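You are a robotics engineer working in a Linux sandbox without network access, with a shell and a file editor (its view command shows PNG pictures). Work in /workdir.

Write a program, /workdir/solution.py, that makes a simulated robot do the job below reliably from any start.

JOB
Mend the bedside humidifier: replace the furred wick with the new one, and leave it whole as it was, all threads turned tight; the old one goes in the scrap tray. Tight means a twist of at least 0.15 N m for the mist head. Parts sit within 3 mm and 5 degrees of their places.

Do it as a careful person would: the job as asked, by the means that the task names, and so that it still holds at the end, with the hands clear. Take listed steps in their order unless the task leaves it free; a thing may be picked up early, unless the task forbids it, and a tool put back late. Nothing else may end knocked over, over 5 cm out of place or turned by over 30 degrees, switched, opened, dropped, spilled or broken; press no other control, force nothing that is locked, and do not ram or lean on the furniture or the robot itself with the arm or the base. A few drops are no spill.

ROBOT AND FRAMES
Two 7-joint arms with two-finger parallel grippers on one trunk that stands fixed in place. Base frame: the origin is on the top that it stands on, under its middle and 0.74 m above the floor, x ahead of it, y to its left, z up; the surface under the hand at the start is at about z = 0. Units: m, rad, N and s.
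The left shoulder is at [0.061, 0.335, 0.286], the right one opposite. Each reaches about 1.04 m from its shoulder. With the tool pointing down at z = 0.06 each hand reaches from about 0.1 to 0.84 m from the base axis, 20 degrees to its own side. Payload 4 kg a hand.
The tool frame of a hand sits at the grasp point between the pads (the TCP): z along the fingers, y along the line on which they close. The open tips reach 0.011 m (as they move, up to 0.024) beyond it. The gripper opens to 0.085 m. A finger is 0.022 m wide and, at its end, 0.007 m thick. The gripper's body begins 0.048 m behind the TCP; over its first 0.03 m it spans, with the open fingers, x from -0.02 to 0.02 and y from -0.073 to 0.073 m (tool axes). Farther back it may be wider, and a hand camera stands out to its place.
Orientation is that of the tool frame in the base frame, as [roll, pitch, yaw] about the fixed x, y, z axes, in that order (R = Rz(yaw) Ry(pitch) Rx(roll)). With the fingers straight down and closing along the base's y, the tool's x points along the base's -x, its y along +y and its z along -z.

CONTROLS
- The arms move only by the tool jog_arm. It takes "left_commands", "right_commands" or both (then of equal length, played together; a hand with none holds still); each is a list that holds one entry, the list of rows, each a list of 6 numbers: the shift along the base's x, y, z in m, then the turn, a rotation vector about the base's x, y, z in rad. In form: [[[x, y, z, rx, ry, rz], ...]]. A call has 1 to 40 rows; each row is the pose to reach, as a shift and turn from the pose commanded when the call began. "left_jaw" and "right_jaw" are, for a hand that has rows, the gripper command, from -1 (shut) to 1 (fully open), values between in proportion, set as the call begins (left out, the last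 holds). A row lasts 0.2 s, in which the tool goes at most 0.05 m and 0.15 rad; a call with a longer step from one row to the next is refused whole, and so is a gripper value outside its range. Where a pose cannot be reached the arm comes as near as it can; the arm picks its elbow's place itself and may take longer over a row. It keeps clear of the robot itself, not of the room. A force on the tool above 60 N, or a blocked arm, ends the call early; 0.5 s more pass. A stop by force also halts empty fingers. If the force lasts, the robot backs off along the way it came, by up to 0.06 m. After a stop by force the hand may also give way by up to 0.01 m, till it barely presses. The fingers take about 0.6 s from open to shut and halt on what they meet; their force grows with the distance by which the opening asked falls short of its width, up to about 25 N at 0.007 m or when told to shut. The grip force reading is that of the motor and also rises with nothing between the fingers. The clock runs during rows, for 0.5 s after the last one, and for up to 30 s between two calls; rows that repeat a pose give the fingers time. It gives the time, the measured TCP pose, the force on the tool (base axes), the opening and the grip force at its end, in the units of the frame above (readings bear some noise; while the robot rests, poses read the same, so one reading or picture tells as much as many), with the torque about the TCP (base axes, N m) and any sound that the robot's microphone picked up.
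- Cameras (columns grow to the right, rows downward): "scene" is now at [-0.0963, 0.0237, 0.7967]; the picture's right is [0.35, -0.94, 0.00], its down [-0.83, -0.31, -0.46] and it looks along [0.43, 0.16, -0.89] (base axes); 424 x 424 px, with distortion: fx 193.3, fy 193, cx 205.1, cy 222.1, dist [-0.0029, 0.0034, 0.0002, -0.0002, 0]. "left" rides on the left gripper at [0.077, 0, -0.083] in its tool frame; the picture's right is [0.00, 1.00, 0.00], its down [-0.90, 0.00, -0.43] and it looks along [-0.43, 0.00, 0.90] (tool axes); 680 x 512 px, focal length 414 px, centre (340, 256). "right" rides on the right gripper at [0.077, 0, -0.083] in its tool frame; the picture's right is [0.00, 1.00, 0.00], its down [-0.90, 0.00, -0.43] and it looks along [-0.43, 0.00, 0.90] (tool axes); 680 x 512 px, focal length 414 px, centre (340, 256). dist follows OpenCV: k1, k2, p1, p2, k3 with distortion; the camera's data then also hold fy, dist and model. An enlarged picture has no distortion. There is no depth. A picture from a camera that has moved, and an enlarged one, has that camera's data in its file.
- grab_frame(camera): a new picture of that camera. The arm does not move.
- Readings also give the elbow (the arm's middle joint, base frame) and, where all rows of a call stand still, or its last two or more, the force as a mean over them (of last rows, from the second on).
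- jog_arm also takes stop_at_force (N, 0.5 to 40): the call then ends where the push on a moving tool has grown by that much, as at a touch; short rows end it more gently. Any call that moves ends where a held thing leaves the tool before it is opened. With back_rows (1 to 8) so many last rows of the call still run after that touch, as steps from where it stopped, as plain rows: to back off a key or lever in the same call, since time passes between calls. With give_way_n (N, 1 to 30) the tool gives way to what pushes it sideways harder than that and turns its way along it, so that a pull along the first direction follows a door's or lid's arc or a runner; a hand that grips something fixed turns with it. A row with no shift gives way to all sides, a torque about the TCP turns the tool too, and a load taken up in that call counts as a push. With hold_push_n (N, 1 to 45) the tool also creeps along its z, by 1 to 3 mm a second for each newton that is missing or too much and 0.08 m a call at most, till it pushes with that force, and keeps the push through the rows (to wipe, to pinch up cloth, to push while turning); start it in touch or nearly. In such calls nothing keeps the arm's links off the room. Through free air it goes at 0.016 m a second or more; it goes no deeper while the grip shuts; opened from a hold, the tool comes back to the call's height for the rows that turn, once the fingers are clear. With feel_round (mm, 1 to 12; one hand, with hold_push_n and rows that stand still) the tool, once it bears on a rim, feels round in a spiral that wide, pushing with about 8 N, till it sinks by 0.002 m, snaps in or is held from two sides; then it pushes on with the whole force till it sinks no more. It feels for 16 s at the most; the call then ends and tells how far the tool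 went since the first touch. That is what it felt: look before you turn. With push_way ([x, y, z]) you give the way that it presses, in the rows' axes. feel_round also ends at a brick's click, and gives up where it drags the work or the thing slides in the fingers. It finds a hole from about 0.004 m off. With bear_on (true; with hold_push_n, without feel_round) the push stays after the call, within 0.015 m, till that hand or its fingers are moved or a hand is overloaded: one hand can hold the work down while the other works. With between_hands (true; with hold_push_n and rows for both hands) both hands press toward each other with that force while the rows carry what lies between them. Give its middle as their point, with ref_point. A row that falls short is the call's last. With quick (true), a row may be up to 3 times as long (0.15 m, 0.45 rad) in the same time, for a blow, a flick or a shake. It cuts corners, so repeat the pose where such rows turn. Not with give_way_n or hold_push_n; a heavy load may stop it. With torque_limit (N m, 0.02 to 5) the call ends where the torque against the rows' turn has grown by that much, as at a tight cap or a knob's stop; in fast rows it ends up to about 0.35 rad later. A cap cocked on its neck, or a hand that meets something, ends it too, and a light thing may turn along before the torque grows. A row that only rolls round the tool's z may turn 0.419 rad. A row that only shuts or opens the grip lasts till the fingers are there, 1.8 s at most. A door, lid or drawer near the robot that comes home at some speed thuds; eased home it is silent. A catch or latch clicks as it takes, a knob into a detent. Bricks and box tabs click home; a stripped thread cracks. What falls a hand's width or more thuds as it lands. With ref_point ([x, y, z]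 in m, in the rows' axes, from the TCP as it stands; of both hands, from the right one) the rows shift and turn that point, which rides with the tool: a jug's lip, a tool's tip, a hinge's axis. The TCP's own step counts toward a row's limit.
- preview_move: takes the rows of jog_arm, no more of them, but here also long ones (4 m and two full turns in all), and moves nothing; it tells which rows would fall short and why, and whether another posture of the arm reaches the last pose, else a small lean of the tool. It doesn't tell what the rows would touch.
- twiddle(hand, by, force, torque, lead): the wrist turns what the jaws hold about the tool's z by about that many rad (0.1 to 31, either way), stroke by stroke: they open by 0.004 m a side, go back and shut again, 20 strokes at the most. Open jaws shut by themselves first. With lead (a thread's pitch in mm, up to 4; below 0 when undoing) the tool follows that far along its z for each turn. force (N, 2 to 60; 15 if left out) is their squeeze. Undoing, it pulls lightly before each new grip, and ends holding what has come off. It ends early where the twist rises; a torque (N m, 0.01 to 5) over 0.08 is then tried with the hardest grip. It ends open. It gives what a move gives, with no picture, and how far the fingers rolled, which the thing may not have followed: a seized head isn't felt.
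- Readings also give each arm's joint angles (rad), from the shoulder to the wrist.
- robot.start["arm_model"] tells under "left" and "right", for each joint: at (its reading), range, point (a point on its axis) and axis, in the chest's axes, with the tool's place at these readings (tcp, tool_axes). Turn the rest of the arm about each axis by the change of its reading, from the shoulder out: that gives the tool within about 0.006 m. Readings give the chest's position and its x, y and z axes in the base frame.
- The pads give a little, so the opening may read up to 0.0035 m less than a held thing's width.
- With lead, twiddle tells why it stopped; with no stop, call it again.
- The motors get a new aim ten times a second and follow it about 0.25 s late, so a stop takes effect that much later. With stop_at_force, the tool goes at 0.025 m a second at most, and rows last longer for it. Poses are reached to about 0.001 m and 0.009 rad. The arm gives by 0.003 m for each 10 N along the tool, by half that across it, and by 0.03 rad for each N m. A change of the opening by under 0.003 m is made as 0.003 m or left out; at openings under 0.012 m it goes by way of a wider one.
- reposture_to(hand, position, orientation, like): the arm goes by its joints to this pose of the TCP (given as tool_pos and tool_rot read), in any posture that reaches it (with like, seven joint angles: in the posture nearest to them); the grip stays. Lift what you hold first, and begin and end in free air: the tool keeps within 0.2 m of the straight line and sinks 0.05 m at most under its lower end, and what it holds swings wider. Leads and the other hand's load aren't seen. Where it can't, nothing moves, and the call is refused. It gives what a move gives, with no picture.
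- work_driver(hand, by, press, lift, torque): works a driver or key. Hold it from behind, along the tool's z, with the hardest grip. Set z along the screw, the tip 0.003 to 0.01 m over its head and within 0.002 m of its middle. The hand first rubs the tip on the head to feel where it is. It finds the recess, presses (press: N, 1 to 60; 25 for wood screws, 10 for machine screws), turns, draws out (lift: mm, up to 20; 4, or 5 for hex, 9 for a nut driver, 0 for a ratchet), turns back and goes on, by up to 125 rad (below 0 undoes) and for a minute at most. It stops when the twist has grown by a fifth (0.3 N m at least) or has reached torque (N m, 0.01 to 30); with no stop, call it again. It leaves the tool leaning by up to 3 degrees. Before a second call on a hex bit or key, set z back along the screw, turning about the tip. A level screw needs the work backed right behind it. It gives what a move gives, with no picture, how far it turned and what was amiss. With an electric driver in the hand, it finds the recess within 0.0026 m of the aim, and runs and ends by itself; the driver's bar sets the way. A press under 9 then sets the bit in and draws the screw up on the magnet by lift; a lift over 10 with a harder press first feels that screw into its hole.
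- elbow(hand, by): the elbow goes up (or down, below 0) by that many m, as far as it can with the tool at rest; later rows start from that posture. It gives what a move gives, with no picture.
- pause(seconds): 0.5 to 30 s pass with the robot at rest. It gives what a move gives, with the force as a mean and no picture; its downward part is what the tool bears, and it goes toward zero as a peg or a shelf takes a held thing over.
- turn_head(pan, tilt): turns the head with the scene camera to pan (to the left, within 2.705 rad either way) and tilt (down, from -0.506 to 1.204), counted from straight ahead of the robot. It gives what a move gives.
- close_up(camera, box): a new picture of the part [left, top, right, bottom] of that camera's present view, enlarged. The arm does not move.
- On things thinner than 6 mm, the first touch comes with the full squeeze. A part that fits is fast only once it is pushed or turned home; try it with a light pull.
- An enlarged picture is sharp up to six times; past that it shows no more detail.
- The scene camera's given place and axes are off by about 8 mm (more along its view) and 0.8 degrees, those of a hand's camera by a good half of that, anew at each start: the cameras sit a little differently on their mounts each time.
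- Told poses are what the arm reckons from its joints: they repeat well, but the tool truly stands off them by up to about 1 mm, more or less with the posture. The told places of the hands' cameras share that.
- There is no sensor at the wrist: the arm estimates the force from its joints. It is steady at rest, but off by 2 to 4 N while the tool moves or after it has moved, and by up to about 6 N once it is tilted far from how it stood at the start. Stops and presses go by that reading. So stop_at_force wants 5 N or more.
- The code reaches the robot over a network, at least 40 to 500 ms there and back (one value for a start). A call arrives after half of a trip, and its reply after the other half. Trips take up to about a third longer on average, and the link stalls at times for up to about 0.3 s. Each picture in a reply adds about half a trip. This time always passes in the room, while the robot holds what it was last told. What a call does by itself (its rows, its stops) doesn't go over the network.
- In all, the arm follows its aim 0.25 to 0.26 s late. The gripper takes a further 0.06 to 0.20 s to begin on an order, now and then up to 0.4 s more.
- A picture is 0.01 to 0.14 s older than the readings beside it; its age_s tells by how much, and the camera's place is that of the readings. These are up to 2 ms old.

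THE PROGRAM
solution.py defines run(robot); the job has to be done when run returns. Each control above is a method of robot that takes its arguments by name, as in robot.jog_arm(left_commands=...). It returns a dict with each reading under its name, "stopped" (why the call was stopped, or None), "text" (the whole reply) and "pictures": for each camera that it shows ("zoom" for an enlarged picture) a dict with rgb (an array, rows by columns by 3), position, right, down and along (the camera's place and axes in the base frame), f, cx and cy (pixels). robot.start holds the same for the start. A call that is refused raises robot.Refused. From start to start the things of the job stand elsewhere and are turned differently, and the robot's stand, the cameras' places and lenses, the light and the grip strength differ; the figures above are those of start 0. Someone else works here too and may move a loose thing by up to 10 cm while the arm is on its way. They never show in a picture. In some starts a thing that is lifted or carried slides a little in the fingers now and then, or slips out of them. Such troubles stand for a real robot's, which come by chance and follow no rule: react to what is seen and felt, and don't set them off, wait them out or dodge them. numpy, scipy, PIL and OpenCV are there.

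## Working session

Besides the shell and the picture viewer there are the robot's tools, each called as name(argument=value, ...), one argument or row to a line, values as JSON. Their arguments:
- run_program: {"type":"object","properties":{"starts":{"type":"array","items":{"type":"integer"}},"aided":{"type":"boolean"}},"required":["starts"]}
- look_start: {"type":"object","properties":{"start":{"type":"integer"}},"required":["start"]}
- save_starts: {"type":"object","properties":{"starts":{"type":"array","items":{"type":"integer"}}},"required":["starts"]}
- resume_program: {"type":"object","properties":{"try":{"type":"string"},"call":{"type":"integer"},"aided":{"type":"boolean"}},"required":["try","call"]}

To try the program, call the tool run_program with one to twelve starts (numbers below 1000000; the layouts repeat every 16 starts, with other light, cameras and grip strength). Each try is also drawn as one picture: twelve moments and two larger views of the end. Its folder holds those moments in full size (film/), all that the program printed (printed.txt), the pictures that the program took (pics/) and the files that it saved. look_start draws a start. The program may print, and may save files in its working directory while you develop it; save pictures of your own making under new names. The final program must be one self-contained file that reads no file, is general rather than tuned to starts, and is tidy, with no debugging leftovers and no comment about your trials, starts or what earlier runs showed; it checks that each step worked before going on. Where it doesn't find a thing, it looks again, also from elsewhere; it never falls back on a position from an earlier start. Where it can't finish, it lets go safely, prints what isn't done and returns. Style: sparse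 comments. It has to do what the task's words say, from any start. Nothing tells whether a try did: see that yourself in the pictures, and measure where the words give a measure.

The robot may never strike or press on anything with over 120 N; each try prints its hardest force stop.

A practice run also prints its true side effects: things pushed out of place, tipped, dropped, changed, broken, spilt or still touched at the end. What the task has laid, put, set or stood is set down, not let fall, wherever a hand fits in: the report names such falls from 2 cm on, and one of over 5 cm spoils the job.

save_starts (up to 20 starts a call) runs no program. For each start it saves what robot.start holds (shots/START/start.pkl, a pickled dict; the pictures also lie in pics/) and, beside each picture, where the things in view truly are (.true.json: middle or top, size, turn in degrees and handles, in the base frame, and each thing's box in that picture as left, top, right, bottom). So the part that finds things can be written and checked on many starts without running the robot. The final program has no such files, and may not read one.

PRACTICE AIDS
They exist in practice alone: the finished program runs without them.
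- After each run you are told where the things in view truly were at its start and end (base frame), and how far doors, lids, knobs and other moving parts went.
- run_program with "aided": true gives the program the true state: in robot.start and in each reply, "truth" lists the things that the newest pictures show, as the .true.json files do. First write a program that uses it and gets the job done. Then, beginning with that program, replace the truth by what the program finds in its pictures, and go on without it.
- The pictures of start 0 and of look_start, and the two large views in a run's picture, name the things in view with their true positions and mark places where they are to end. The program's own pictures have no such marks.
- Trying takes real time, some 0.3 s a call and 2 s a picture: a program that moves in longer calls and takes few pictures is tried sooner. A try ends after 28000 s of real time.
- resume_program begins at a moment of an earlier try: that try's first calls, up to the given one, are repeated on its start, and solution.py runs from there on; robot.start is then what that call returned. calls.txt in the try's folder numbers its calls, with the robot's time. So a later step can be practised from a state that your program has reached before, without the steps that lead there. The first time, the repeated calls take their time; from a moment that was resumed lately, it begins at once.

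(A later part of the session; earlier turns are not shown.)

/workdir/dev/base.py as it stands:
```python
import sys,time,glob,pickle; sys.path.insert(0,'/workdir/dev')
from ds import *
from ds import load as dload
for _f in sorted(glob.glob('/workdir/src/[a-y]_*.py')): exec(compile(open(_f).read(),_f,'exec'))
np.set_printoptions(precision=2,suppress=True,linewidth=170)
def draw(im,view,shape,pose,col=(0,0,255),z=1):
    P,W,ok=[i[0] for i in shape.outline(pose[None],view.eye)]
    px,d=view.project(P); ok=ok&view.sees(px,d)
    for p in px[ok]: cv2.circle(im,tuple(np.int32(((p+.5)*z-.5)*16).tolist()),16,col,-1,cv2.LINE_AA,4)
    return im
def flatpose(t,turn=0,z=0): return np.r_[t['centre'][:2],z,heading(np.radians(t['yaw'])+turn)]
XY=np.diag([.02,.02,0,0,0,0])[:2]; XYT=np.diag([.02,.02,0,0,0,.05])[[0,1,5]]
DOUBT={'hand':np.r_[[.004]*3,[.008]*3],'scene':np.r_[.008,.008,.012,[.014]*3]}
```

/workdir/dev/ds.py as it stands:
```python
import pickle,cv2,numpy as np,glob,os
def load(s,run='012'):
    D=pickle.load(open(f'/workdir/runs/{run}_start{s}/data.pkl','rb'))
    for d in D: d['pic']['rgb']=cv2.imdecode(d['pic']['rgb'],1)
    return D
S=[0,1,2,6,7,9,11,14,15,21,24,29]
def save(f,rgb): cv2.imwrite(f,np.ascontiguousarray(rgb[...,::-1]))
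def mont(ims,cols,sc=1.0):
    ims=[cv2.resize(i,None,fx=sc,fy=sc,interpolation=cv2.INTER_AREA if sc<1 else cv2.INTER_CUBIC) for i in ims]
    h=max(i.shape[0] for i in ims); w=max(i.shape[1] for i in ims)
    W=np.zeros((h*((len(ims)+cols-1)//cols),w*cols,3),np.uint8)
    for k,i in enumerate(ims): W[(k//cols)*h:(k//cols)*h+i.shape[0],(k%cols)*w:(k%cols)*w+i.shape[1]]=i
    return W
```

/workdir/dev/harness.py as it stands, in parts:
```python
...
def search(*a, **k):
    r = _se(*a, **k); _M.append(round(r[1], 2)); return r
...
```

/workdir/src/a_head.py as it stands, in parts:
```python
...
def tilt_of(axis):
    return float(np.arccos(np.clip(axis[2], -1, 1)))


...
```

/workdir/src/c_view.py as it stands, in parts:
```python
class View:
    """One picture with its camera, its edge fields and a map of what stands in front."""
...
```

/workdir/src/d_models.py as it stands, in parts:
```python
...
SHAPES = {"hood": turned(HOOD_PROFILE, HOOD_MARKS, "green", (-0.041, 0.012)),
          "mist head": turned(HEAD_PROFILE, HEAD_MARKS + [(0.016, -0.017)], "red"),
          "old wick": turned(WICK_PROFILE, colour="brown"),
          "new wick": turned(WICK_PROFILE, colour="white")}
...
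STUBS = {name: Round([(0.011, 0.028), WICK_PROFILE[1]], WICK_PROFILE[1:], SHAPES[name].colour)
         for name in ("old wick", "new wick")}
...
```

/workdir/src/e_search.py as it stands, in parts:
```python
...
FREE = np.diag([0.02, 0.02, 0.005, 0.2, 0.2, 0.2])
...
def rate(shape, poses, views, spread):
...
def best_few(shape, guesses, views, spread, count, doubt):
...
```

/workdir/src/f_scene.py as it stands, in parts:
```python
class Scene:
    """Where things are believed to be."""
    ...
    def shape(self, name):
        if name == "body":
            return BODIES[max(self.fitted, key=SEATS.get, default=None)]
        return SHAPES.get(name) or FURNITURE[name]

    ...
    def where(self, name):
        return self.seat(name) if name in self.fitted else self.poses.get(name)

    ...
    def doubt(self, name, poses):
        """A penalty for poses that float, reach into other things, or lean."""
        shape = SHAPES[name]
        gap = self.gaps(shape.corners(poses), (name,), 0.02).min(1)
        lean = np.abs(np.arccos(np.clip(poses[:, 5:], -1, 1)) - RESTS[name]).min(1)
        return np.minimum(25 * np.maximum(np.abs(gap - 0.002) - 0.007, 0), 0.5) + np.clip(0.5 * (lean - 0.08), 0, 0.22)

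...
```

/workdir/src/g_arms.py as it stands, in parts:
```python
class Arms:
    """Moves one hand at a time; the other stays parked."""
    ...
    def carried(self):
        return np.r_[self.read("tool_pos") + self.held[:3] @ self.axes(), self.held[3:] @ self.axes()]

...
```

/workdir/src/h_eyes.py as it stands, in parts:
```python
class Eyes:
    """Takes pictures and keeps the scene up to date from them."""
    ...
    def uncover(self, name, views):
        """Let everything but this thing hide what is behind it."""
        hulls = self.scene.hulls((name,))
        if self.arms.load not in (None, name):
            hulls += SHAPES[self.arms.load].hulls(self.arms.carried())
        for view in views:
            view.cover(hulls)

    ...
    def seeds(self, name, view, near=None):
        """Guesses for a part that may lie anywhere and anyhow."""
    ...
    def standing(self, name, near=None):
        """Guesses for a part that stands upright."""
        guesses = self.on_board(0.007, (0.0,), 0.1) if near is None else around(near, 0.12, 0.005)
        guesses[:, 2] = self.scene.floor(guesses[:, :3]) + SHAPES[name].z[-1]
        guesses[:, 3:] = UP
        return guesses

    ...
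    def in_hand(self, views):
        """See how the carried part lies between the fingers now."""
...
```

run_program(
  starts=[0,1,2,14],
  aided=true,
)

```text
start 0: the program ran to its end; ended at 803 s after 606 calls; force stops 0; side effects: none; picture: runs/013_start0/film.png
truly, at the start (base frame, m): humidifier body middle [0.338, 0.161, 0.056], turned -131.0 degrees; new wick middle [0.106, 0.075, 0.053], turned -115.0 degrees; humidifier hood middle [0.338, 0.161, 0.119], turned -131.0 degrees; mist head middle [0.338, 0.161, 0.105], turned -131.0 degrees; scrap tray inside top [0.399, 0.382, 0.014], turned -122.0 degrees; humidifier leaflet middle [0.618, 0.001, 0.133], turned -135.0 degrees; scrap tray middle [0.399, 0.382, 0.023], turned -122.0 degrees; humidifier parts board middle [0.33, 0.196, 0.016], turned -122.0 degrees
truly, at the end (base frame, m): humidifier body middle [0.335, 0.155, 0.056], turned 38.0 degrees; new wick middle [0.106, 0.075, 0.053], turned -115.0 degrees; humidifier hood middle [0.451, 0.238, 0.051], turned -132.0 degrees; mist head middle [0.335, 0.155, 0.111], turned -165.0 degrees; scrap tray inside top [0.399, 0.382, 0.014], turned -122.0 degrees; scrap tray middle [0.399, 0.382, 0.023], turned -122.0 degrees
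there is no way to get there; looking again
there is no way to get there; setting down on the spot
there is no way to get there; looking again
there is no way to get there; setting down on the spot
there is no way to get there; looking again
there is no way to get there; setting down on the spot
there is no way to get there; looking again
there is no way to get there; setting down on the spot
the mist head lies otherwise than it seemed; looking again
there is no way to get there; looking again
there is no way to get there; setting down on the spot
the mist head lies otherwise than it seemed; looking again
there is no way to get there; looking again
there is no way to get there; setting down on the spot
there is no way to get there; looking again
there is no way to get there; setting down on the spot
the mist head lies otherwise than it seemed; looking again
there is no way to get there; looking again
there is no way to get there; setting down on the spot
the mist head lies otherwise than it seemed; looking again
Not done: ('mist head', 'aside')

start 1: the program ran to its end; ended at 1010 s after 831 calls; force stops 0; side effects: none; picture: runs/013_start1/film.png
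truly, at the start (base frame, m): humidifier body middle [0.27, -0.085, 0.056], turned -90.0 degrees; new wick middle [0.307, -0.203, 0.053], turned -109.0 degrees; humidifier hood middle [0.27, -0.085, 0.119], turned -90.0 degrees; scrap tray inside top [0.296, 0.147, 0.014], turned -93.0 degrees; humidifier leaflet middle [0.626, -0.248, 0.133], turned -85.0 degrees; scrap tray middle [0.296, 0.147, 0.023], turned -93.0 degrees; humidifier parts board middle [0.325, -0.05, 0.016], turned -93.0 degrees
truly, at the end (base frame, m): humidifier body middle [0.265, -0.082, 0.056], turned 16.0 degrees; new wick middle [0.307, -0.203, 0.053], turned -109.0 degrees; humidifier hood middle [0.398, -0.003, 0.051], turned -90.0 degrees; mist head middle [0.265, -0.082, 0.111], turned -90.0 degrees; scrap tray inside top [0.296, 0.147, 0.014], turned -93.0 degrees
there is no way to get there; looking again
there is no way to get there; setting down on the spot
there is no way to get there; looking again
there is no way to get there; setting down on the spot
there is no way to get there; looking again
there is no way to get there; setting down on the spot
there is no way to get there; looking again
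there is no way to get there; setting down on the spot
there is no way to get there; looking again
there is no way to get there; setting down on the spot
there is no way to get there; looking again
there is no way to get there; setting down on the spot
there is no way to get there; looking again
there is no way to get there; setting down on the spot
there is no way to get there; looking again
there is no way to get there; setting down on the spot
there is no way to get there; looking again
there is no way to get there; setting down on the spot
there is no way to get there; looking again
there is no way to get there; setting down on the spot
there is no way to get there; looking again
there is no way to get there; setting down on the spot
there is no way to get there; looking again
there is no way to get there; setting down on the spot
Not done: ('mist head', 'aside')

start 2: the program ran to its end; ended at 828 s after 463 calls; force stops 0; side effects: none; picture: runs/013_start2/film.png
truly, at the start (base frame, m): humidifier body middle [0.385, -0.057, 0.056], turned -70.0 degrees; new wick middle [0.159, -0.233, 0.011], turned 88.0 degrees; humidifier hood middle [0.385, -0.057, 0.119], turned -70.0 degrees; mist head middle [0.385, -0.057, 0.105], turned -70.0 degrees; scrap tray inside top [0.334, 0.12, 0.014], turned -91.0 degrees; scrap tray middle [0.334, 0.12, 0.023], turned -91.0 degrees; humidifier parts board middle [0.369, -0.076, 0.016], turned -91.0 degrees; humidifier leaflet middle [0.651, -0.105, 0.133], turned -90.0 degrees
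truly, at the end (base frame, m): humidifier body middle [0.383, -0.069, 0.056], turned 74.0 degrees; new wick middle [0.159, -0.233, 0.011], turned 88.0 degrees; humidifier hood middle [0.453, 0.081, 0.051], turned -67.0 degrees; mist head middle [0.383, -0.069, 0.111], turned 135.0 degrees; scrap tray inside top [0.334, 0.12, 0.014], turned -91.0 degrees
there is no way to get there; looking again
there is no way to get there; setting down on the spot
the mist head lies otherwise than it seemed; looking again
there is no way to get there; looking again
there is no way to get there; setting down on the spot
the mist head lies otherwise than it seemed; looking again
there is no way to get there; looking again
there is no way to get there; setting down on the spot
the mist head lies otherwise than it seemed; looking again
there is no way to get there; looking again
there is no way to get there; setting down on the spot
the mist head lies otherwise than it seemed; looking again
there is no way to get there; looking again
there is no way to get there; setting down on the spot
the mist head lies otherwise than it seemed; looking again
there is no way to get there; looking again
there is no way to get there; setting down on the spot
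the mist head lies otherwise than it seemed; looking again
Not done: ('mist head', 'aside')

start 14: the program ran to its end; ended at 915 s after 570 calls; force stops 0; side effects: none; picture: runs/013_start14/film.png
truly, at the start (base frame, m): humidifier body middle [0.565, 0.108, 0.056], turned -142.0 degrees; new wick middle [0.43, 0.099, 0.053], turned 1.0 degrees; humidifier hood middle [0.565, 0.108, 0.119], turned -142.0 degrees; scrap tray inside top [0.801, 0.147, 0.014], turned -179.0 degrees; humidifier leaflet middle [0.535, -0.266, 0.133], turned 173.0 degrees; humidifier parts board middle [0.606, 0.105, 0.016], turned -179.0 degrees
truly, at the end (base frame, m): humidifier body middle [0.58, 0.115, 0.056], turned 169.0 degrees; new wick middle [0.43, 0.099, 0.053], turned 1.0 degrees; humidifier hood middle [0.678, 0.025, 0.051], turned -142.0 degrees; mist head middle [0.58, 0.115, 0.111], turned -146.0 degrees; scrap tray inside top [0.801, 0.147, 0.014], turned -179.0 degrees
there is no way to get there; looking again
there is no way to get there; setting down on the spot
there is no way to get there; looking again
there is no way to get there; setting down on the spot
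the mist head lies otherwise than it seemed; looking again
there is no way to get there; looking again
there is no way to get there; setting down on the spot
the mist head lies otherwise than it seemed; looking again
there is no way to get there; looking again
there is no way to get there; setting down on the spot
there is no way to get there; looking again
there is no way to get there; setting down on the spot
the mist head lies otherwise than it seemed; looking again
there is no way to get there; looking again
there is no way to get there; setting down on the spot
there is no way to get there; looking again
there is no way to get there; setting down on the spot
the mist head lies otherwise than it seemed; looking again
there is no way to get there; looking again
there is no way to get there; setting down on the spot
Not done: ('mist head', 'aside')
```

```bash
cd /workdir; head -110 runs/013_start0/log.txt | cut -c1-220
```

```text
   0.0 PREPARE left
   1.5   #1 jog_ l 4 {} [421.9 478.2 420. ] F [-1.2 -2.3  0.4] Tz 0.04 w 0.0852 g 0.0   
   9.9   #2 repo l 0 {} [300.2 559.7 400. ] F [ 0.4 -1.3 -0.1] Tz 0.12 w 0.0852 g 0.0   
  11.7   #3 jog_ r 5 {} [349.4  56.3 419.9] F [-0.3  0.6 -2. ] Tz -0.17 w 0.0852 g 0.0   
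  19.0   #4 repo r 0 {} [ 299.5 -560.1  400.3] F [0.8 0.2 1.1] Tz -0.1 w 0.0852 g 0.0   
  20.4   #5 turn r 0 {pan: 0.0, tilt: 1.1} [ 299.8 -560.1  400.2] F [0.8 0.2 1.2] Tz -0.09 w 0.0852 g 0.1   
  20.4  [0] track body () [] True [0.74] err [ 7.3 -2. ]  0.3s
  20.4  [1] track tray () [] True [0.94] err [ 5.8 -3.1]  0.4s
  20.4  [2] sight new wick () ['wide'] True [0.62] err [ 6.5 -1.   0. ] tilt 0/0  0.5s
  20.4 CALIBRATE left
  28.3   #9 jog_ l 19 {left_jaw: 1.0} [344.6 159.7 340. ] F [-0.8 -0.9  0.2] Tz 0.02 w 0.0852 g 0.0   
  31.0   #12 jog_ l 7 {left_jaw: 1.0} [346.  158.9 229.7] F [ 0.2 -1.2  2.2] Tz 0.04 w 0.0852 g 0.0   
  38.5   #15 jog_ l 31 {left_jaw: 1.0} [345.1 158.8 230.1] F [-0.5 -0.5 -0.2] Tz 0.08 w 0.0852 g 0.1   
  42.5   #18 jog_ l 13 {left_jaw: 1.0} [345.3 159.2 249.9] F [ 0.5 -1.1  0.6] Tz -0.02 w 0.0852 g 0.0   
  45.9   #21 jog_ l 10 {left_jaw: 1.0} [345.  159.1 230.2] F [-0.5 -1.1 -0.3] Tz 0.21 w 0.0852 g 0.0   
  45.9  [3] track tray () [] True [0.93] err [-2.6 -1.1]  0.0s
  45.9 CARRY hood aside left
  45.9  grasps hood aside left 6 2.03 az/pitch [-31.6   0. ] held [ 0.  0. 45.] 0.3s
  45.9  grasps hood aside left 6 2.03 az/pitch [-31.6   0. ] held [ 0.  0. 45.] 0.3s
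  50.1   #24 jog_ l 4 {left_jaw: 1.0} [337.4 160.2 213.7] F [ 0.7 -1.9  1.2] Tz 0.09 w 0.0852 g 0.1   
  50.1  [4] sight hood () [] True [0.83] err [-0.7 -0.2  0.4] tilt 0/0 fitted 0.2s
  50.1  grasps hood aside left 6 2.03 az/pitch [-31.6   0. ] held [ 0.  0. 45.] 0.3s
  53.8   #29 jog_ l 5 {left_jaw: 0.22} [337.3 160.2 213.9] F [ 0.7 -1.8  1.2] Tz 0.08 w 0.0523 g 0.1   
  57.7   #30 jog_ l 16 {stop_at_force: 9} [337.6 161.  164.4] F [ 0.3 -1.6 -0.2] Tz 0.05 w 0.0523 g 0.0   
  59.5   #31 jog_ l 5 {left_jaw: -1.0} [337.8 161.1 164.8] F [ 0.7 -1.8  0.2] Tz 0.03 w 0.0336 g 25.0   
  59.5 PUT aside left
  59.5  placings 10 1.85 [450.  238.5  96. ] az/pitch [-31.6   0. ] 0.0s
  63.1   #33 jog_ l 13 {} [449.1 238.3 195.8] F [-0.6 -0.2 -0.2] Tz 0.01 w 0.0336 g 24.6   
  63.1  [5] in_hand hood () [] None [0.77] err [0.2 0.6 0.5] tilt 1/1  0.2s
  63.1  placings 10 1.58 [449.5 238.5  96.6] az/pitch [-31.7  -0.4] 0.0s
  70.8   #38 jog_ l 27 {stop_at_force: 7} [450.6 238.4  96.5] F [-0.9 -1.7  0.5] Tz 0.06 w 0.0331 g 24.7 stopped in row 27 (left hand): the force on the tool changed by as muc  
  72.5   #39 jog_ l 5 {left_jaw: 0.22} [450.5 238.3  96.5] F [-0.9 -1.8  0.1] Tz 0.07 w 0.0516 g 0.1   
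  74.0   #40 jog_ l 4 {} [450.  238.2 146.4] F [-0.2 -0.2  0.7] Tz -0.04 w 0.0516 g 0.1   
  74.0  [6] sight hood () [] True [0.73] err [-0.4  0.6  0. ] tilt 0/0  0.2s
  74.0 CARRY mist head aside left
  74.0  grasps mist head aside left 3 1.70 az/pitch [-46.7   0. ] held [ 0.   0.  13.8] 0.2s
  74.0  grasps mist head aside left 3 1.70 az/pitch [-46.7   0. ] held [ 0.   0.  13.8] 0.2s
  78.0   #44 jog_ l 8 {left_jaw: 1.0} [337.6 161.1 169.2] F [ 0.2 -0.7  1.2] Tz 0.18 w 0.0852 g 0.1   
  78.0  [7] sight mist head () [] True [0.93] err [-0.6 -0.3  0.3] tilt 0/0 fitted 0.2s
  78.0  grasps mist head aside left 3 1.67 az/pitch [-46.4   0. ] held [ 0.   0.  13.8] 0.2s
  81.4   #49 jog_ l 5 {left_jaw: 0.46} [337.8 161.2 169.1] F [ 0.1 -0.9  1.7] Tz 0.07 w 0.0624 g 0.1   
  85.7   #50 jog_ l 18 {stop_at_force: 9} [337.1 160.5 118.7] F [ 0.5 -0.9  0. ] Tz 0.02 w 0.0624 g 0.1   
  87.5   #51 jog_ l 5 {left_jaw: -1.0} [338.1 160.5 119.1] F [ 3.2 -0.7  0.5] Tz 0.04 w 0.0437 g 25.0   
  87.5 UNSCREW left
  90.4   #52 jog_ l 11 {hold_push_n: 8} [338.  160.5 119.1] F [1.8 0.1 8.6] Tz -0.11 w 0.0437 g 24.9   
  93.4   #53 jog_ l 11 {hold_push_n: 8} [338.  160.6 119.3] F [ 0.7 -0.1  8.8] Tz 0.01 w 0.0437 g 24.8   
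 155.7   #54 twid l 0 {by: -25, lead: -2.0, force: 20} [337.6 160.4 123.2] F [-0.6 -1.   0.8] Tz -0.11 w 0.0648 g 0.0  -13.265 
 191.3   #55 twid l 0 {by: -25, lead: -2.0, force: 20} [337.  160.  130.5] F [ 0.1 -1.8  0.2] Tz 0.06 w 0.0437 g 24.3 it has come off its thread and is still held -6.283 
 191.3 PUT aside left
 191.3  placings 10 1.21 [364.1  44.5  40.8] az/pitch [-67.7   0. ] 0.1s
 191.3   preview left hand would fall short: row 3, 4, 5, 6, 7 (row 3: joint 6, 7 at its end (1 is at the shoulder); short by 0.032 m and 0.401 rad; another posture of the arm r
 191.3   preview left hand would fall short: row 3, 4, 5, 6, 7, 8, 9, 10, 11, 12, 13 (row 3: joint 6, 7 at its end (1 is at the shoulder); short by 0.003 m and 0.087 rad; anothe
 191.3   preview left hand would fall short: row 3, 4, 5, 6, 7 (row 3: joint 6, 7 at its end (1 is at the shoulder); short by 0.027 m and 0.297 rad; another posture of the arm r
 191.3   preview left hand would fall short: row 3, 4, 5, 6, 7, 8, 9, 10, 11, 12, 13, 14 (row 3: joint 6, 7 at its end (1 is at the shoulder); short by 0.003 m and 0.087 rad; an
 191.3   preview left hand would fall short: row 3, 4, 5, 6, 7, 8 (row 3: joint 6, 7 at its end (1 is at the shoulder); short by 0.022 m and 0.332 rad; another posture of the ar
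 191.3   preview left hand would fall short: row 3, 4, 5, 6, 7, 8, 9, 10, 11, 12 (row 3: joint 6, 7 at its end (1 is at the shoulder); short by 0.003 m and 0.087 rad; another po
 191.3   preview left hand would fall short: row 3, 4, 5, 6 (row 3: joint 6, 7 at its end (1 is at the shoulder); short by 0.042 m and 0.349 rad; another posture of the arm reac
 191.3   preview left hand would fall short: row 3, 4, 5, 6, 7, 8, 9, 10, 11, 12, 13, 14 (row 3: joint 6, 7 at its end (1 is at the shoulder); short by 0.003 m and 0.087 rad; an
 191.3   preview left hand would fall short: row 3, 4, 5, 6, 7 (row 3: joint 6, 7 at its end (1 is at the shoulder); short by 0.053 m and 0.349 rad; another posture of the arm r
 191.3   preview left hand would fall short: row 3, 4, 5, 6, 7, 8, 9, 10, 11, 12, 13, 14 (row 3: joint 6, 7 at its end (1 is at the shoulder); short by 0.003 m and 0.087 rad; an
 191.3   preview left hand would fall short: row 2, 3, 4, 5, 6 (row 2: joint 6, 7 at its end (1 is at the shoulder); short by 0.013 m and 0.07 rad; another posture of the arm re
 191.3   preview left hand would fall short: row 3, 4, 5, 6, 7, 8, 9, 10, 11, 12, 13, 14 (row 3: joint 6, 7 at its end (1 is at the shoulder); short by 0.003 m and 0.087 rad; an
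 191.3   preview left hand would fall short: row 2, 3, 4, 5, 6, 7 (row 2: joint 6, 7 at its end (1 is at the shoulder); short by 0.008 m and 0.052 rad; another posture of the ar
 191.3   preview left hand would fall short: row 3, 4, 5, 6, 7, 8, 9, 10, 11, 12, 13 (row 3: joint 6, 7 at its end (1 is at the shoulder); short by 0.003 m and 0.087 rad; anothe
 191.3   preview left hand would fall short: row 2, 3, 4, 5, 6 (row 2: joint 6, 7 at its end (1 is at the shoulder); short by 0.003 m and 0.017 rad; another posture of the arm r
 191.3   preview left hand would fall short: row 3, 4, 5, 6, 7, 8, 9, 10, 11, 12, 13, 14, 15 (row 3: joint 6, 7 at its end (1 is at the shoulder); short by 0.003 m and 0.087 rad
 191.3   preview left hand would fall short: row 3, 4, 5, 6, 7, 8 (row 3: joint 6, 7 at its end (1 is at the shoulder); short by 0.043 m and 0.384 rad; another posture of the ar
 191.3   preview left hand would fall short: row 3, 4, 5, 6, 7, 8, 9, 10, 11, 12, 13 (row 3: joint 6, 7 at its end (1 is at the shoulder); short by 0.003 m and 0.087 rad; anothe
 191.3   preview left hand would fall short: row 2, 3, 4, 5 (row 2: joint 6, 7 at its end (1 is at the shoulder); short by 0.013 m and 0.087 rad; another posture of the arm reac
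 191.3   preview left hand would fall short: row 3, 4, 5, 6, 7, 8, 9, 10, 11, 12, 13, 14, 15 (row 3: joint 6, 7 at its end (1 is at the shoulder); short by 0.003 m and 0.087 rad
 191.3 TROUBLE put there is no way to get there
 191.3 TROUBLE carry there is no way to get there
 191.3 BACK_OFF left
 191.3 PUT aside left
 191.3  placings 10 1.21 [364.1  44.5  40.8] az/pitch [-67.7   0. ] 0.1s
 191.3   preview left hand would fall short: row 3, 4, 5, 6, 7 (row 3: joint 6, 7 at its end (1 is at the shoulder); short by 0.032 m and 0.401 rad; another posture of the arm r
 191.3   preview left hand would fall short: row 3, 4, 5, 6, 7, 8, 9, 10, 11, 12, 13 (row 3: joint 6, 7 at its end (1 is at the shoulder); short by 0.003 m and 0.087 rad; anothe
 191.3   preview left hand would fall short: row 3, 4, 5, 6, 7 (row 3: joint 6, 7 at its end (1 is at the shoulder); short by 0.027 m and 0.297 rad; another posture of the arm r
 191.3   preview left hand would fall short: row 3, 4, 5, 6, 7, 8, 9, 10, 11, 12, 13, 14 (row 3: joint 6, 7 at its end (1 is at the shoulder); short by 0.003 m and 0.087 rad; an
 191.3   preview left hand would fall short: row 3, 4, 5, 6, 7, 8 (row 3: joint 6, 7 at its end (1 is at the shoulder); short by 0.022 m and 0.332 rad; another posture of the ar
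 191.3   preview left hand would fall short: row 3, 4, 5, 6, 7, 8, 9, 10, 11, 12 (row 3: joint 6, 7 at its end (1 is at the shoulder); short by 0.003 m and 0.087 rad; another po
 191.3   preview left hand would fall short: row 3, 4, 5, 6 (row 3: joint 6, 7 at its end (1 is at the shoulder); short by 0.042 m and 0.349 rad; another posture of the arm reac
 191.3   preview left hand would fall short: row 3, 4, 5, 6, 7, 8, 9, 10, 11, 12, 13, 14 (row 3: joint 6, 7 at its end (1 is at the shoulder); short by 0.003 m and 0.087 rad; an
 191.3   preview left hand would fall short: row 3, 4, 5, 6, 7 (row 3: joint 6, 7 at its end (1 is at the shoulder); short by 0.053 m and 0.349 rad; another posture of the arm r
 191.3   preview left hand would fall short: row 3, 4, 5, 6, 7, 8, 9, 10, 11, 12, 13, 14 (row 3: joint 6, 7 at its end (1 is at the shoulder); short by 0.003 m and 0.087 rad; an
 191.3   preview left hand would fall short: row 2, 3, 4, 5, 6 (row 2: joint 6, 7 at its end (1 is at the shoulder); short by 0.013 m and 0.07 rad; another posture of the arm re
 191.3   preview left hand would fall short: row 3, 4, 5, 6, 7, 8, 9, 10, 11, 12, 13, 14 (row 3: joint 6, 7 at its end (1 is at the shoulder); short by 0.003 m and 0.087 rad; an
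 191.3   preview left hand would fall short: row 2, 3, 4, 5, 6, 7 (row 2: joint 6, 7 at its end (1 is at the shoulder); short by 0.008 m and 0.052 rad; another posture of the ar
 191.3   preview left hand would fall short: row 3, 4, 5, 6, 7, 8, 9, 10, 11, 12, 13 (row 3: joint 6, 7 at its end (1 is at the shoulder); short by 0.003 m and 0.087 rad; anothe
 191.3   preview left hand would fall short: row 2, 3, 4, 5, 6 (row 2: joint 6, 7 at its end (1 is at the shoulder); short by 0.003 m and 0.017 rad; another posture of the arm r
 191.3   preview left hand would fall short: row 3, 4, 5, 6, 7, 8, 9, 10, 11, 12, 13, 14, 15 (row 3: joint 6, 7 at its end (1 is at the shoulder); short by 0.003 m and 0.087 rad
 191.3   preview left hand would fall short: row 3, 4, 5, 6, 7, 8 (row 3: joint 6, 7 at its end (1 is at the shoulder); short by 0.043 m and 0.384 rad; another posture of the ar
 191.3   preview left hand would fall short: row 3, 4, 5, 6, 7, 8, 9, 10, 11, 12, 13 (row 3: joint 6, 7 at its end (1 is at the shoulder); short by 0.003 m and 0.087 rad; anothe
 191.3   preview left hand would fall short: row 2, 3, 4, 5 (row 2: joint 6, 7 at its end (1 is at the shoulder); short by 0.013 m and 0.087 rad; another posture of the arm reac
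 191.3   preview left hand would fall short: row 3, 4, 5, 6, 7, 8, 9, 10, 11, 12, 13, 14, 15 (row 3: joint 6, 7 at its end (1 is at the shoulder); short by 0.003 m and 0.087 rad
 191.3 TROUBLE put there is no way to get there
 203.5   MOVED mist head [ 0.  1. -5.  0. -1.]
 203.5   #96 jog_ l 33 {stop_at_force: 7} [337.1 160.7 125.6] F [ 0.3 -1.6  1.5] Tz 0.01 w 0.0437 g 24.8 stopped in row 5 (left hand): the force on the tool changed by as much  
 205.0   #97 jog_ l 32 {stop_at_force: 7} [337.1 160.6 125.5] F [-0.5 -0.9  1.2] Tz 0.02 w 0.0437 g 24.5 stopped in row 4 (left hand): the force on the tool changed by as much  
 207.2   #98 jog_ l 5 {left_jaw: 0.46} [337.1 159.6 125.1] F [-0.4 -1.1  0.7] Tz -0.05 w 0.0617 g 0.0   
 209.1   #99 jog_ l 6 {} [336.6 160.2 210.4] F [-0.9 -0.9  0.5] Tz -0.01 w 0.0617 g 0.1   
 209.1 SURVEY left
 209.1   preview left hand would fall short: row 3, 4, 5, 6, 7, 8, 9, 10, 11 (row 3: joint 6, 7 at its end (1 is at the shoulder); short by 0.027 m and 0.244 rad; another postur
 209.1   preview left hand would fall short: row 3, 4, 5, 6, 7, 8, 9, 10, 11, 12, 13 (row 3: joint 6, 7 at its end (1 is at the shoulder); short by 0.004 m and 0.087 rad; anothe
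 212.3   #102 jog_ l 9 {} [316.6 160.1 420. ] F [-1.1 -1.4  1. ] Tz -0.03 w 0.0617 g 0.1   
 222.0   #103 repo l 0 {} [300.2 559.7 400.1] F [ 0.2 -2.   0.2] Tz -0.01 w 0.0617 g 0.0   
 222.0  [8] track body () [] True [0.66] err [ 0.3 -0.1]  0.0s
 222.0  [10] track body () [] True [0.66] err [ 0.2 -0.1]  0.0s
 222.0  [9] sight old wick () ['wide'] True [0.66, -0.19, 0.55] [453.3 239.4  47.7]  0.6s
 222.0 FIND mist head left
```

```bash
cd /workdir && grep -v -E "preview|grasps|placings" runs/013_start0/log.txt | sed -n '55,130p' | cut -c1-170; for s in 1 2 14; do grep -E "^ +[0-9.]+  \[" runs/013_start$s/log.txt | head -12 | cut -c1-150; done
```

```text
 222.0  [8] track body () [] True [0.66] err [ 0.3 -0.1]  0.0s
 222.0  [10] track body () [] True [0.66] err [ 0.2 -0.1]  0.0s
 222.0  [9] sight old wick () ['wide'] True [0.66, -0.19, 0.55] [453.3 239.4  47.7]  0.6s
 222.0 FIND mist head left
 222.0  [11] sight mist head () ['wide'] True [0.78] err [ 2.1  0.6 -2.9] tilt 0/0 fitted 0.4s
 222.0 CARRY mist head aside left
 230.0   #107 jog_ l 24 {left_jaw: 1.0} [338.9 161.5 171.9] F [-2.3 -0.2  0.9] Tz 0.04 w 0.0852 g 0.2   
 230.0  [12] sight mist head () [] True [0.91] err [ 0.2 -0.4 -0. ] tilt 0/0 fitted 0.2s
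 233.8   #112 jog_ l 6 {left_jaw: 1.0} [337.1 160.9 175.2] F [ 0.  -1.   0.9] Tz 0.0 w 0.0852 g 0.1   
 233.8  [13] sight mist head () [] True [0.89] err [ 0.1 -0.3  0.2] tilt 0/0 fitted 0.2s
 237.2   #117 jog_ l 5 {left_jaw: 0.46} [337.3 160.9 175.1] F [ 0.7 -1.   1. ] Tz 0.15 w 0.0624 g 0.1   
 241.3   #118 jog_ l 17 {stop_at_force: 9} [336.5 161.  124.4] F [-0.8 -0.9  1. ] Tz 0.15 w 0.0624 g 0.1   
 243.1   #119 jog_ l 5 {left_jaw: -1.0} [337.  161.  124.8] F [-0.2 -1.   1.4] Tz 0.1 w 0.0425 g 24.8   
 243.1 UNSCREW left
 246.0   #120 jog_ l 11 {hold_push_n: 8} [337.  161.  124.8] F [-1.8  0.   9.4] Tz 0.09 w 0.0425 g 25.0   
 249.0   MOVED humidifier body [ 2. -1.  0. 23.  0.]
 249.0   #121 jog_ l 11 {hold_push_n: 8} [338.4 160.  124.2] F [ 0.5 -2.3  8.6] Tz -0.59 w 0.0427 g 25.2   
 268.4   MOVED humidifier body [   7.    6.    0. -140.    0.]
 268.4   #122 twid l 0 {by: -25, lead: -2.0, force: 20} [345.2 166.  129.1] F [ 0.  -0.8  0.1] Tz 0.03 w 0.0427 g 25.1 it has come off its thread and is still held -3.857
 268.4 PUT aside left
 268.4 TROUBLE put there is no way to get there
 268.4 TROUBLE carry there is no way to get there
 268.4 BACK_OFF left
 268.4 PUT aside left
 268.4 TROUBLE put there is no way to get there
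 280.4   MOVED mist head [ 0.  0. -5.  0.  0.]
 280.4   #163 jog_ l 32 {stop_at_force: 7} [344.9 165.9 124.1] F [-0.2 -1.2  2.3] Tz -0.05 w 0.0427 g 24.8 stopped in row 5 (left hand): the force on the tool changed by 
 281.9   #164 jog_ l 31 {stop_at_force: 7} [344.9 165.9 124.1] F [-0.4 -0.9  2.3] Tz -0.04 w 0.0427 g 24.9 stopped in row 4 (left hand): the force on the tool changed by 
 284.1   #165 jog_ l 5 {left_jaw: 0.46} [344.9 165.9 124. ] F [-0.5 -1.   1.9] Tz 0.02 w 0.0619 g 0.1   
 286.0   #166 jog_ l 6 {} [345.1 166.  209.9] F [-0.7 -1.5  0.8] Tz 0.04 w 0.0619 g 0.0   
 286.0 SURVEY left
 289.1   #169 jog_ l 9 {} [324.4 166.1 420.4] F [-0.6 -0.2  0.2] Tz 0.06 w 0.0619 g 0.0   
 298.8   #170 repo l 0 {} [299.8 559.9 400.1] F [-0.3 -1.7 -0.4] Tz 0.02 w 0.0619 g 0.0   
 298.8  [14] track body () [] True [0.65] err [-0.6  0.6]  0.1s
 298.8 FIND mist head left
 298.8  [15] sight mist head () ['wide'] True [0.8] err [ 2.7  1.7 -4.8] tilt 0/0 fitted 0.5s
 298.8 CARRY mist head aside left
 306.3   #174 jog_ l 24 {left_jaw: 1.0} [348.9 167.5 170. ] F [-0.4 -1.7  1. ] Tz 0.17 w 0.0847 g 0.1   
 306.3  [16] sight mist head () [] True [0.91] err [-0.7  0.2  0.4] tilt 0/0 fitted 0.2s
 310.0   #179 jog_ l 6 {left_jaw: 1.0} [345.5 166.8 175. ] F [-0.2 -1.7  0.9] Tz 0.05 w 0.0847 g 0.0   
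 310.0  [17] sight mist head () [] True [0.88] err [-0.9  0.3  0.2] tilt 0/0 fitted 0.2s
 313.9   #184 jog_ l 5 {left_jaw: 0.46} [345.6 166.7 175. ] F [-0.2 -1.5  0.9] Tz 0.04 w 0.0619 g 0.1   
 318.0   #185 jog_ l 17 {stop_at_force: 9} [345.1 166.1 125.2] F [-0.7 -1.5  1.3] Tz 0.16 w 0.0619 g 0.2   
 320.1   #186 jog_ l 5 {left_jaw: -1.0} [345.6 166.7 125.4] F [ 1.7 -0.5  0.9] Tz 0.11 w 0.0432 g 24.3   
 320.1 UNSCREW left
 323.0   #187 jog_ l 11 {hold_push_n: 8} [345.6 166.7 125.3] F [0.7 0.5 5.9] Tz 0.13 w 0.0432 g 24.9   
 326.0   MOVED humidifier body [-3.  0.  0. 20.  0.]
 326.0   #188 jog_ l 11 {hold_push_n: 8} [344.9 165.4 124.8] F [-1.  -0.2  8.9] Tz -0.32 w 0.0427 g 23.6   
 345.4   MOVED humidifier body [ 0. -2.  0. 66.  0.]
 345.4   #189 twid l 0 {by: -25, lead: -2.0, force: 20} [340.1 163.3 131. ] F [-0.3 -0.8 -0.4] Tz 0.06 w 0.0425 g 25.1 it has come off its thread and is still held -3.857
 345.4 PUT aside left
 345.4 TROUBLE put there is no way to get there
 345.4 TROUBLE carry there is no way to get there
 345.4 BACK_OFF left
 345.4 PUT aside left
 345.4 TROUBLE put there is no way to get there
 357.6   MOVED mist head [ 0.  0. -6.  0.  0.]
 357.6   #230 jog_ l 33 {stop_at_force: 7} [340.1 163.2 124.8] F [-1.9 -2.3  1.4] Tz 0.15 w 0.0425 g 24.8 stopped in row 5 (left hand): the force on the tool changed by a
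 359.2   #231 jog_ l 31 {stop_at_force: 7} [340.1 163.2 124.8] F [-1.6 -2.2  1.5] Tz 0.12 w 0.0425 g 24.5 stopped in row 4 (left hand): the force on the tool changed by a
 361.3   #232 jog_ l 5 {left_jaw: 0.46} [340.1 163.2 124.7] F [-1.3 -2.1  1.2] Tz 0.14 w 0.0619 g 0.2   
 363.3   #233 jog_ l 6 {} [340.2 163.3 210.2] F [-1.2 -1.4  0.9] Tz -0.02 w 0.0619 g 0.0   
 363.3 SURVEY left
 366.3   #236 jog_ l 9 {} [319.9 163.3 420. ] F [-1.2 -1.6  0.8] Tz -0.04 w 0.0619 g 0.0   
 376.1   #237 repo l 0 {} [300.2 560.4 399.9] F [-1.7 -0.5 -0.2] Tz -0.02 w 0.0619 g 0.0   
 376.1  [18] track body () [] True [0.64] err [-0.7  0.1]  0.1s
 376.1 FIND mist head left
 376.1  [19] sight mist head () ['wide'] True [0.8] err [ 2.4  1.6 -4.9] tilt 0/0 fitted 0.5s
 376.1 CARRY mist head aside left
 383.5   #241 jog_ l 24 {left_jaw: 1.0} [344.8 165.2 169.5] F [-0.5 -0.6  0.2] Tz 0.07 w 0.0852 g 0.0   
 383.5  [20] sight mist head () [] True [0.91] err [-0.9 -0.   0.2] tilt 0/0 fitted 0.2s
 387.2   #246 jog_ l 6 {left_jaw: 1.0} [342.5 164.1 175. ] F [-1.3 -0.9  0.6] Tz -0.06 w 0.0852 g 0.1   
 387.2  [21] sight mist head () [] True [0.89] err [-0.9  0.   0.2] tilt 0/0 fitted 0.2s
 390.9   #251 jog_ l 5 {left_jaw: 0.46} [342.6 164.1 175. ] F [-1.2 -0.8  0.7] Tz -0.07 w 0.0624 g 0.0   
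 394.8   #252 jog_ l 16 {stop_at_force: 9} [341.8 163.4 125.2] F [-1.6 -1.   1.4] Tz 0.04 w 0.0624 g 0.1   
 396.5   #253 jog_ l 5 {left_jaw: -1.0} [342.7 164.  125.8] F [ 1.3 -0.5  1.4] Tz -0.12 w 0.0437 g 24.8   
 396.5 UNSCREW left
  20.6  [0] track body () [] True [0.74] err [-1.2  8.2]  0.3s
  20.6  [1] track tray () [] True [0.92] err [-6.4  7.6]  0.4s
  20.6  [2] sight new wick () ['wide'] True [0.56] err [-126.7  128.4  -32. ] tilt 90/0  0.5s
  45.7  [3] track tray () [] True [0.92] err [-1.2  0.5]  0.0s
  49.5  [4] sight hood () [] True [0.77] err [-0.3  0.5  0.2] tilt 0/0 fitted 0.2s
  49.5  [5] sight new wick (True,) [] False [0.4] err [-125.7  120.8  -32. ] tilt 90/0  0.4s
  62.2  [6] in_hand hood () [] None [0.75] err [-0.3 -0.1  0.5] tilt 1/0  0.2s
  72.5  [7] sight hood () [] True [0.71] err [-0.   0.6  0. ] tilt 0/0  0.2s
  76.2  [8] sight mist head () [] True [0.89] err [-0.2  0.6 -0.4] tilt 0/0 fitted 0.2s
  76.2  [9] sight new wick (True,) [] True [0.54] err [-58.2  84.9   0. ] tilt 0/0  0.4s
  79.3  [10] sight mist head () [] True [0.89] err [-0.3  0.6 -0.1] tilt 0/0 fitted 0.2s
 215.6  [11] track body () [] True [0.66] err [0.2 1.1]  0.0s
  21.0  [0] track body () [] True [0.76] err [  4.1 -18.1]  0.3s
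  21.0  [1] track tray () [] True [0.95] err [  4.2 -17.4]  0.4s
  21.0  [2] sight new wick () ['wide'] True [0.78] err [ -0.5 -15.6   0. ] tilt 90/90  0.5s
  52.0  [3] track tray () [] True [0.95] err [-2.3 -1.4]  0.0s
  56.7  [4] sight hood () [] True [0.78] err [ 0.5 -1.   0.3] tilt 0/0 fitted 0.2s
  72.3  [5] in_hand hood () [] None [0.7] err [-0.3 -0.1 -0. ] tilt 0/0  0.2s
  85.3  [6] sight hood () [] True [0.68] err [-0.1 -0.1  0. ] tilt 0/0  0.2s
  90.5  [7] sight mist head () [] True [0.9] err [ 0.5 -1.  -0. ] tilt 0/0 fitted 0.2s
 245.8  [8] track body () [] True [0.61] err [-0.2 -0.2]  0.0s
 245.8  [10] track body () [] True [0.61] err [-0.2 -0.2]  0.0s
 245.8  [9] sight old wick () ['wide'] True [0.61, -0.23, 0.48] [452.2  88.9  48.2]  0.6s
 245.8  [12] track body () [] True [0.63] err [-0.3 -0.2]  0.0s
  22.2  [0] track body () [] True [0.66] err [-15.3  -4.9]  0.3s
  22.2  [1] track tray () [] True [0.94] [776.9 136.6  10. ]  0.4s
  22.2  [2] sight new wick () ['wide'] True [0.68] err [-15.4  -3.    0. ] tilt 0/0  0.5s
  49.6  [3] track tray () [] True [0.94] err [-4.2  0.5]  0.0s
  54.2  [4] sight hood () [] True [0.83] err [-0.6  0.4  1. ] tilt 0/0 fitted 0.2s
  67.7  [5] in_hand hood () [] None [0.71] err [0.  0.4 0.2] tilt 1/1  0.2s
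  79.8  [6] sight hood () [] True [0.75] err [-0.2  0.7  0. ] tilt 0/0  0.3s
  83.9  [7] sight mist head () [] True [0.91] err [0.2 0.4 0.1] tilt 0/0 fitted 0.2s
 246.2  [8] track body () [] True [0.64] err [-0.7 -0.9]  0.0s
 246.2  [10] track body () [] True [0.64] err [-0.7 -0.9]  0.0s
 246.2  [9] sight old wick () ['wide'] True [0.64, -0.4, 0.49] [682.3  29.5  49.6]  0.6s
 246.2  [11] sight mist head () ['wide'] True [0.82] err [ 2.5  0.  -2.3] tilt 0/0 fitted 0.4s
```

```bash
cd /workdir && cat > dev/snap.py <<'EOF'
from base import *
import base
N={'board':'humidifier parts board','body':'humidifier body','tray':'scrap tray','new wick':'new wick','old wick':'furred wick','hood':'humidifier hood','mist head':'mist head'}
class Dummy:
    class Refused(Exception): pass
_cache={}
def snaps(run):
    if run not in _cache: _cache.clear(); _cache[run]=pickle.load(open(f'/workdir/runs/{run}/snap.pkl','rb'))
    return _cache[run]
def restore(run,i):
    SN,P,st=snaps(run); s=SN[i]; r=Dummy(); r.start=st
    sc=Scene(); sc.poses=dict(s['poses']); sc.fitted=dict(s['fitted']); a=Arms(r,sc); a.now=s['now']; a.side=s['side']; a.load=s['load']; a.held=s['held']
    e=Eyes(r,sc,a); e.mounts=dict(s['mounts']); V=[]
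    for id,wood,rob,n in s['views']:
        cam,p=P[id]; p=dict(p,rgb=cv2.imdecode(p['rgb'],1)); v=View(cam,p,e.mounts[cam]); v.wood=wood; v.robot=np.split(np.float64(rob),np.cumsum(n)[:-1]); v.rgb=p['rgb']; V.append(v)
    return s,sc,a,e,V
MER=[]
_s=base.search
def _search(*a,**k):
    r=_s(*a,**k); MER.append(round(r[1],2)); return r
base.search=_search
def redo(run,i,show=False):
    s,sc,a,e,V=restore(run,i); MER.clear(); t=time.time(); name=s['name']
    r=e.in_hand(V) if s['method']=='in_hand' else getattr(e,s['method'])(name,V,*s['args'],**s['kw'])
    pose=a.carried() if s['method']=='in_hand' else sc.where(name); T=s['truth'].get(N[name])
    err=None if pose is None or T is None else (1000*(pose[:3]-T['centre']))[:2 if name in('body','tray') else 3]
    line=f"{run}[{i}] {s['method']} {name} {s['args'][:1]} {list(s['kw'])} {r} {MER} err {None if err is None else np.round(err,1)} tilt {pose is not None and round(np.degrees(tilt_of(pose[3:])))}/{T and T['tilt']} {'fitted' if name in sc.fitted else ''} {time.time()-t:.1f}s"
    ims=[]
    if show:
        for v in V:
            im=v.rgb.copy(); e.uncover('body' if name in sc.fitted else name,[v])
            if show==2: im[v.front<8]//=2
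            if pose is not None: draw(im,v,STUBS[name] if name in STUBS and name in sc.fitted else sc.shape(name),pose)
            ims.append(im)
    return line,r,err,ims
if __name__=='__main__':
    ims=[]
    for arg in sys.argv[1:]:
        run,idx=arg.split(':')
        for i in idx.split(','):
            l,r,err,im=redo(run,int(i),int(os.environ.get('M',1))); print(l); ims+=im
    save('v/a.png',mont(ims,min(len(ims),int(os.environ.get('C',4))),float(os.environ.get('Z',1))))
EOF
cat > dev/t13.py <<'EOF'
from snap import *
s,sc,a,e,V=restore('013_start1',2); name='new wick'; sh=SHAPES[name]; print(s['truth']['new wick']['centre'])
dbt=lambda p: sc.doubt(name,p); G=[e.standing(name)]+e.seeds(name,V[0]); e.uncover(name,V)
for g in G:
    b=np.array(best_few(sh,g,V,0.005,3,dbt)); print(np.c_[b*100,rate(sh,b,V,0.005),dbt(b)]); print('  ->',search(sh,[g],V,FREE,0.005,3,dbt))
EOF
python dev/t13.py | head -16; python dev/snap.py 013_start1:2,9 013_start0:9
```

```text
[0.307, -0.203, 0.053]
[[ 30.87 -19.64   5.2    0.     0.   100.     0.43   0.  ]
 [ 57.45  -3.18   4.2    0.     0.   100.     0.32   0.  ]
 [ 56.39 -29.76   4.2    0.     0.   100.     0.28   0.  ]]
  -> (array([ 0.31, -0.2 ,  0.05,  0.  ,  0.  ,  1.  ]), 0.6277148637109992)
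[[ 17.8   -5.65   2.1   20.35  97.91   0.     0.48   0.  ]
 [ 17.8   -5.65   2.1  -33.49 -94.23   0.     0.45   0.  ]
 [ 17.29  -8.11   2.1   20.35  97.91   0.     0.43   0.  ]]
  -> (array([ 0.18, -0.07,  0.03,  0.06,  1.  , -0.06]), 0.5538193838356469)
[[ 18.09  -5.34   2.1   -6.82 -99.77   0.     0.44   0.  ]
 [ 17.98  -7.02   2.1   -6.82 -99.77   0.     0.44   0.  ]
 [ 18.32  -7.07   2.1   20.35  97.91   0.     0.44   0.  ]]
  -> (array([ 0.18, -0.08,  0.02, -0.08, -0.99,  0.11]), 0.541899007423904)
[[ 27.78 -17.88   2.1  -91.72 -39.84   0.     0.1    0.  ]
 [ 29.63 -19.46   2.1  -99.07  13.62   0.     0.1    0.  ]
 [ 27.62 -17.58   2.1   85.44  51.96   0.     0.09   0.  ]]
013_start1[2] sight new wick () ['wide'] True [0.56] err [-126.7  128.4  -32. ] tilt 90/0  0.6s
013_start1[9] sight new wick (True,) [] True [0.54] err [-58.2  84.9   0. ] tilt 0/0  0.4s
013_start0[9] sight old wick () ['wide'] True [0.66, -0.19, 0.55] err None tilt 3/None  0.7s
```

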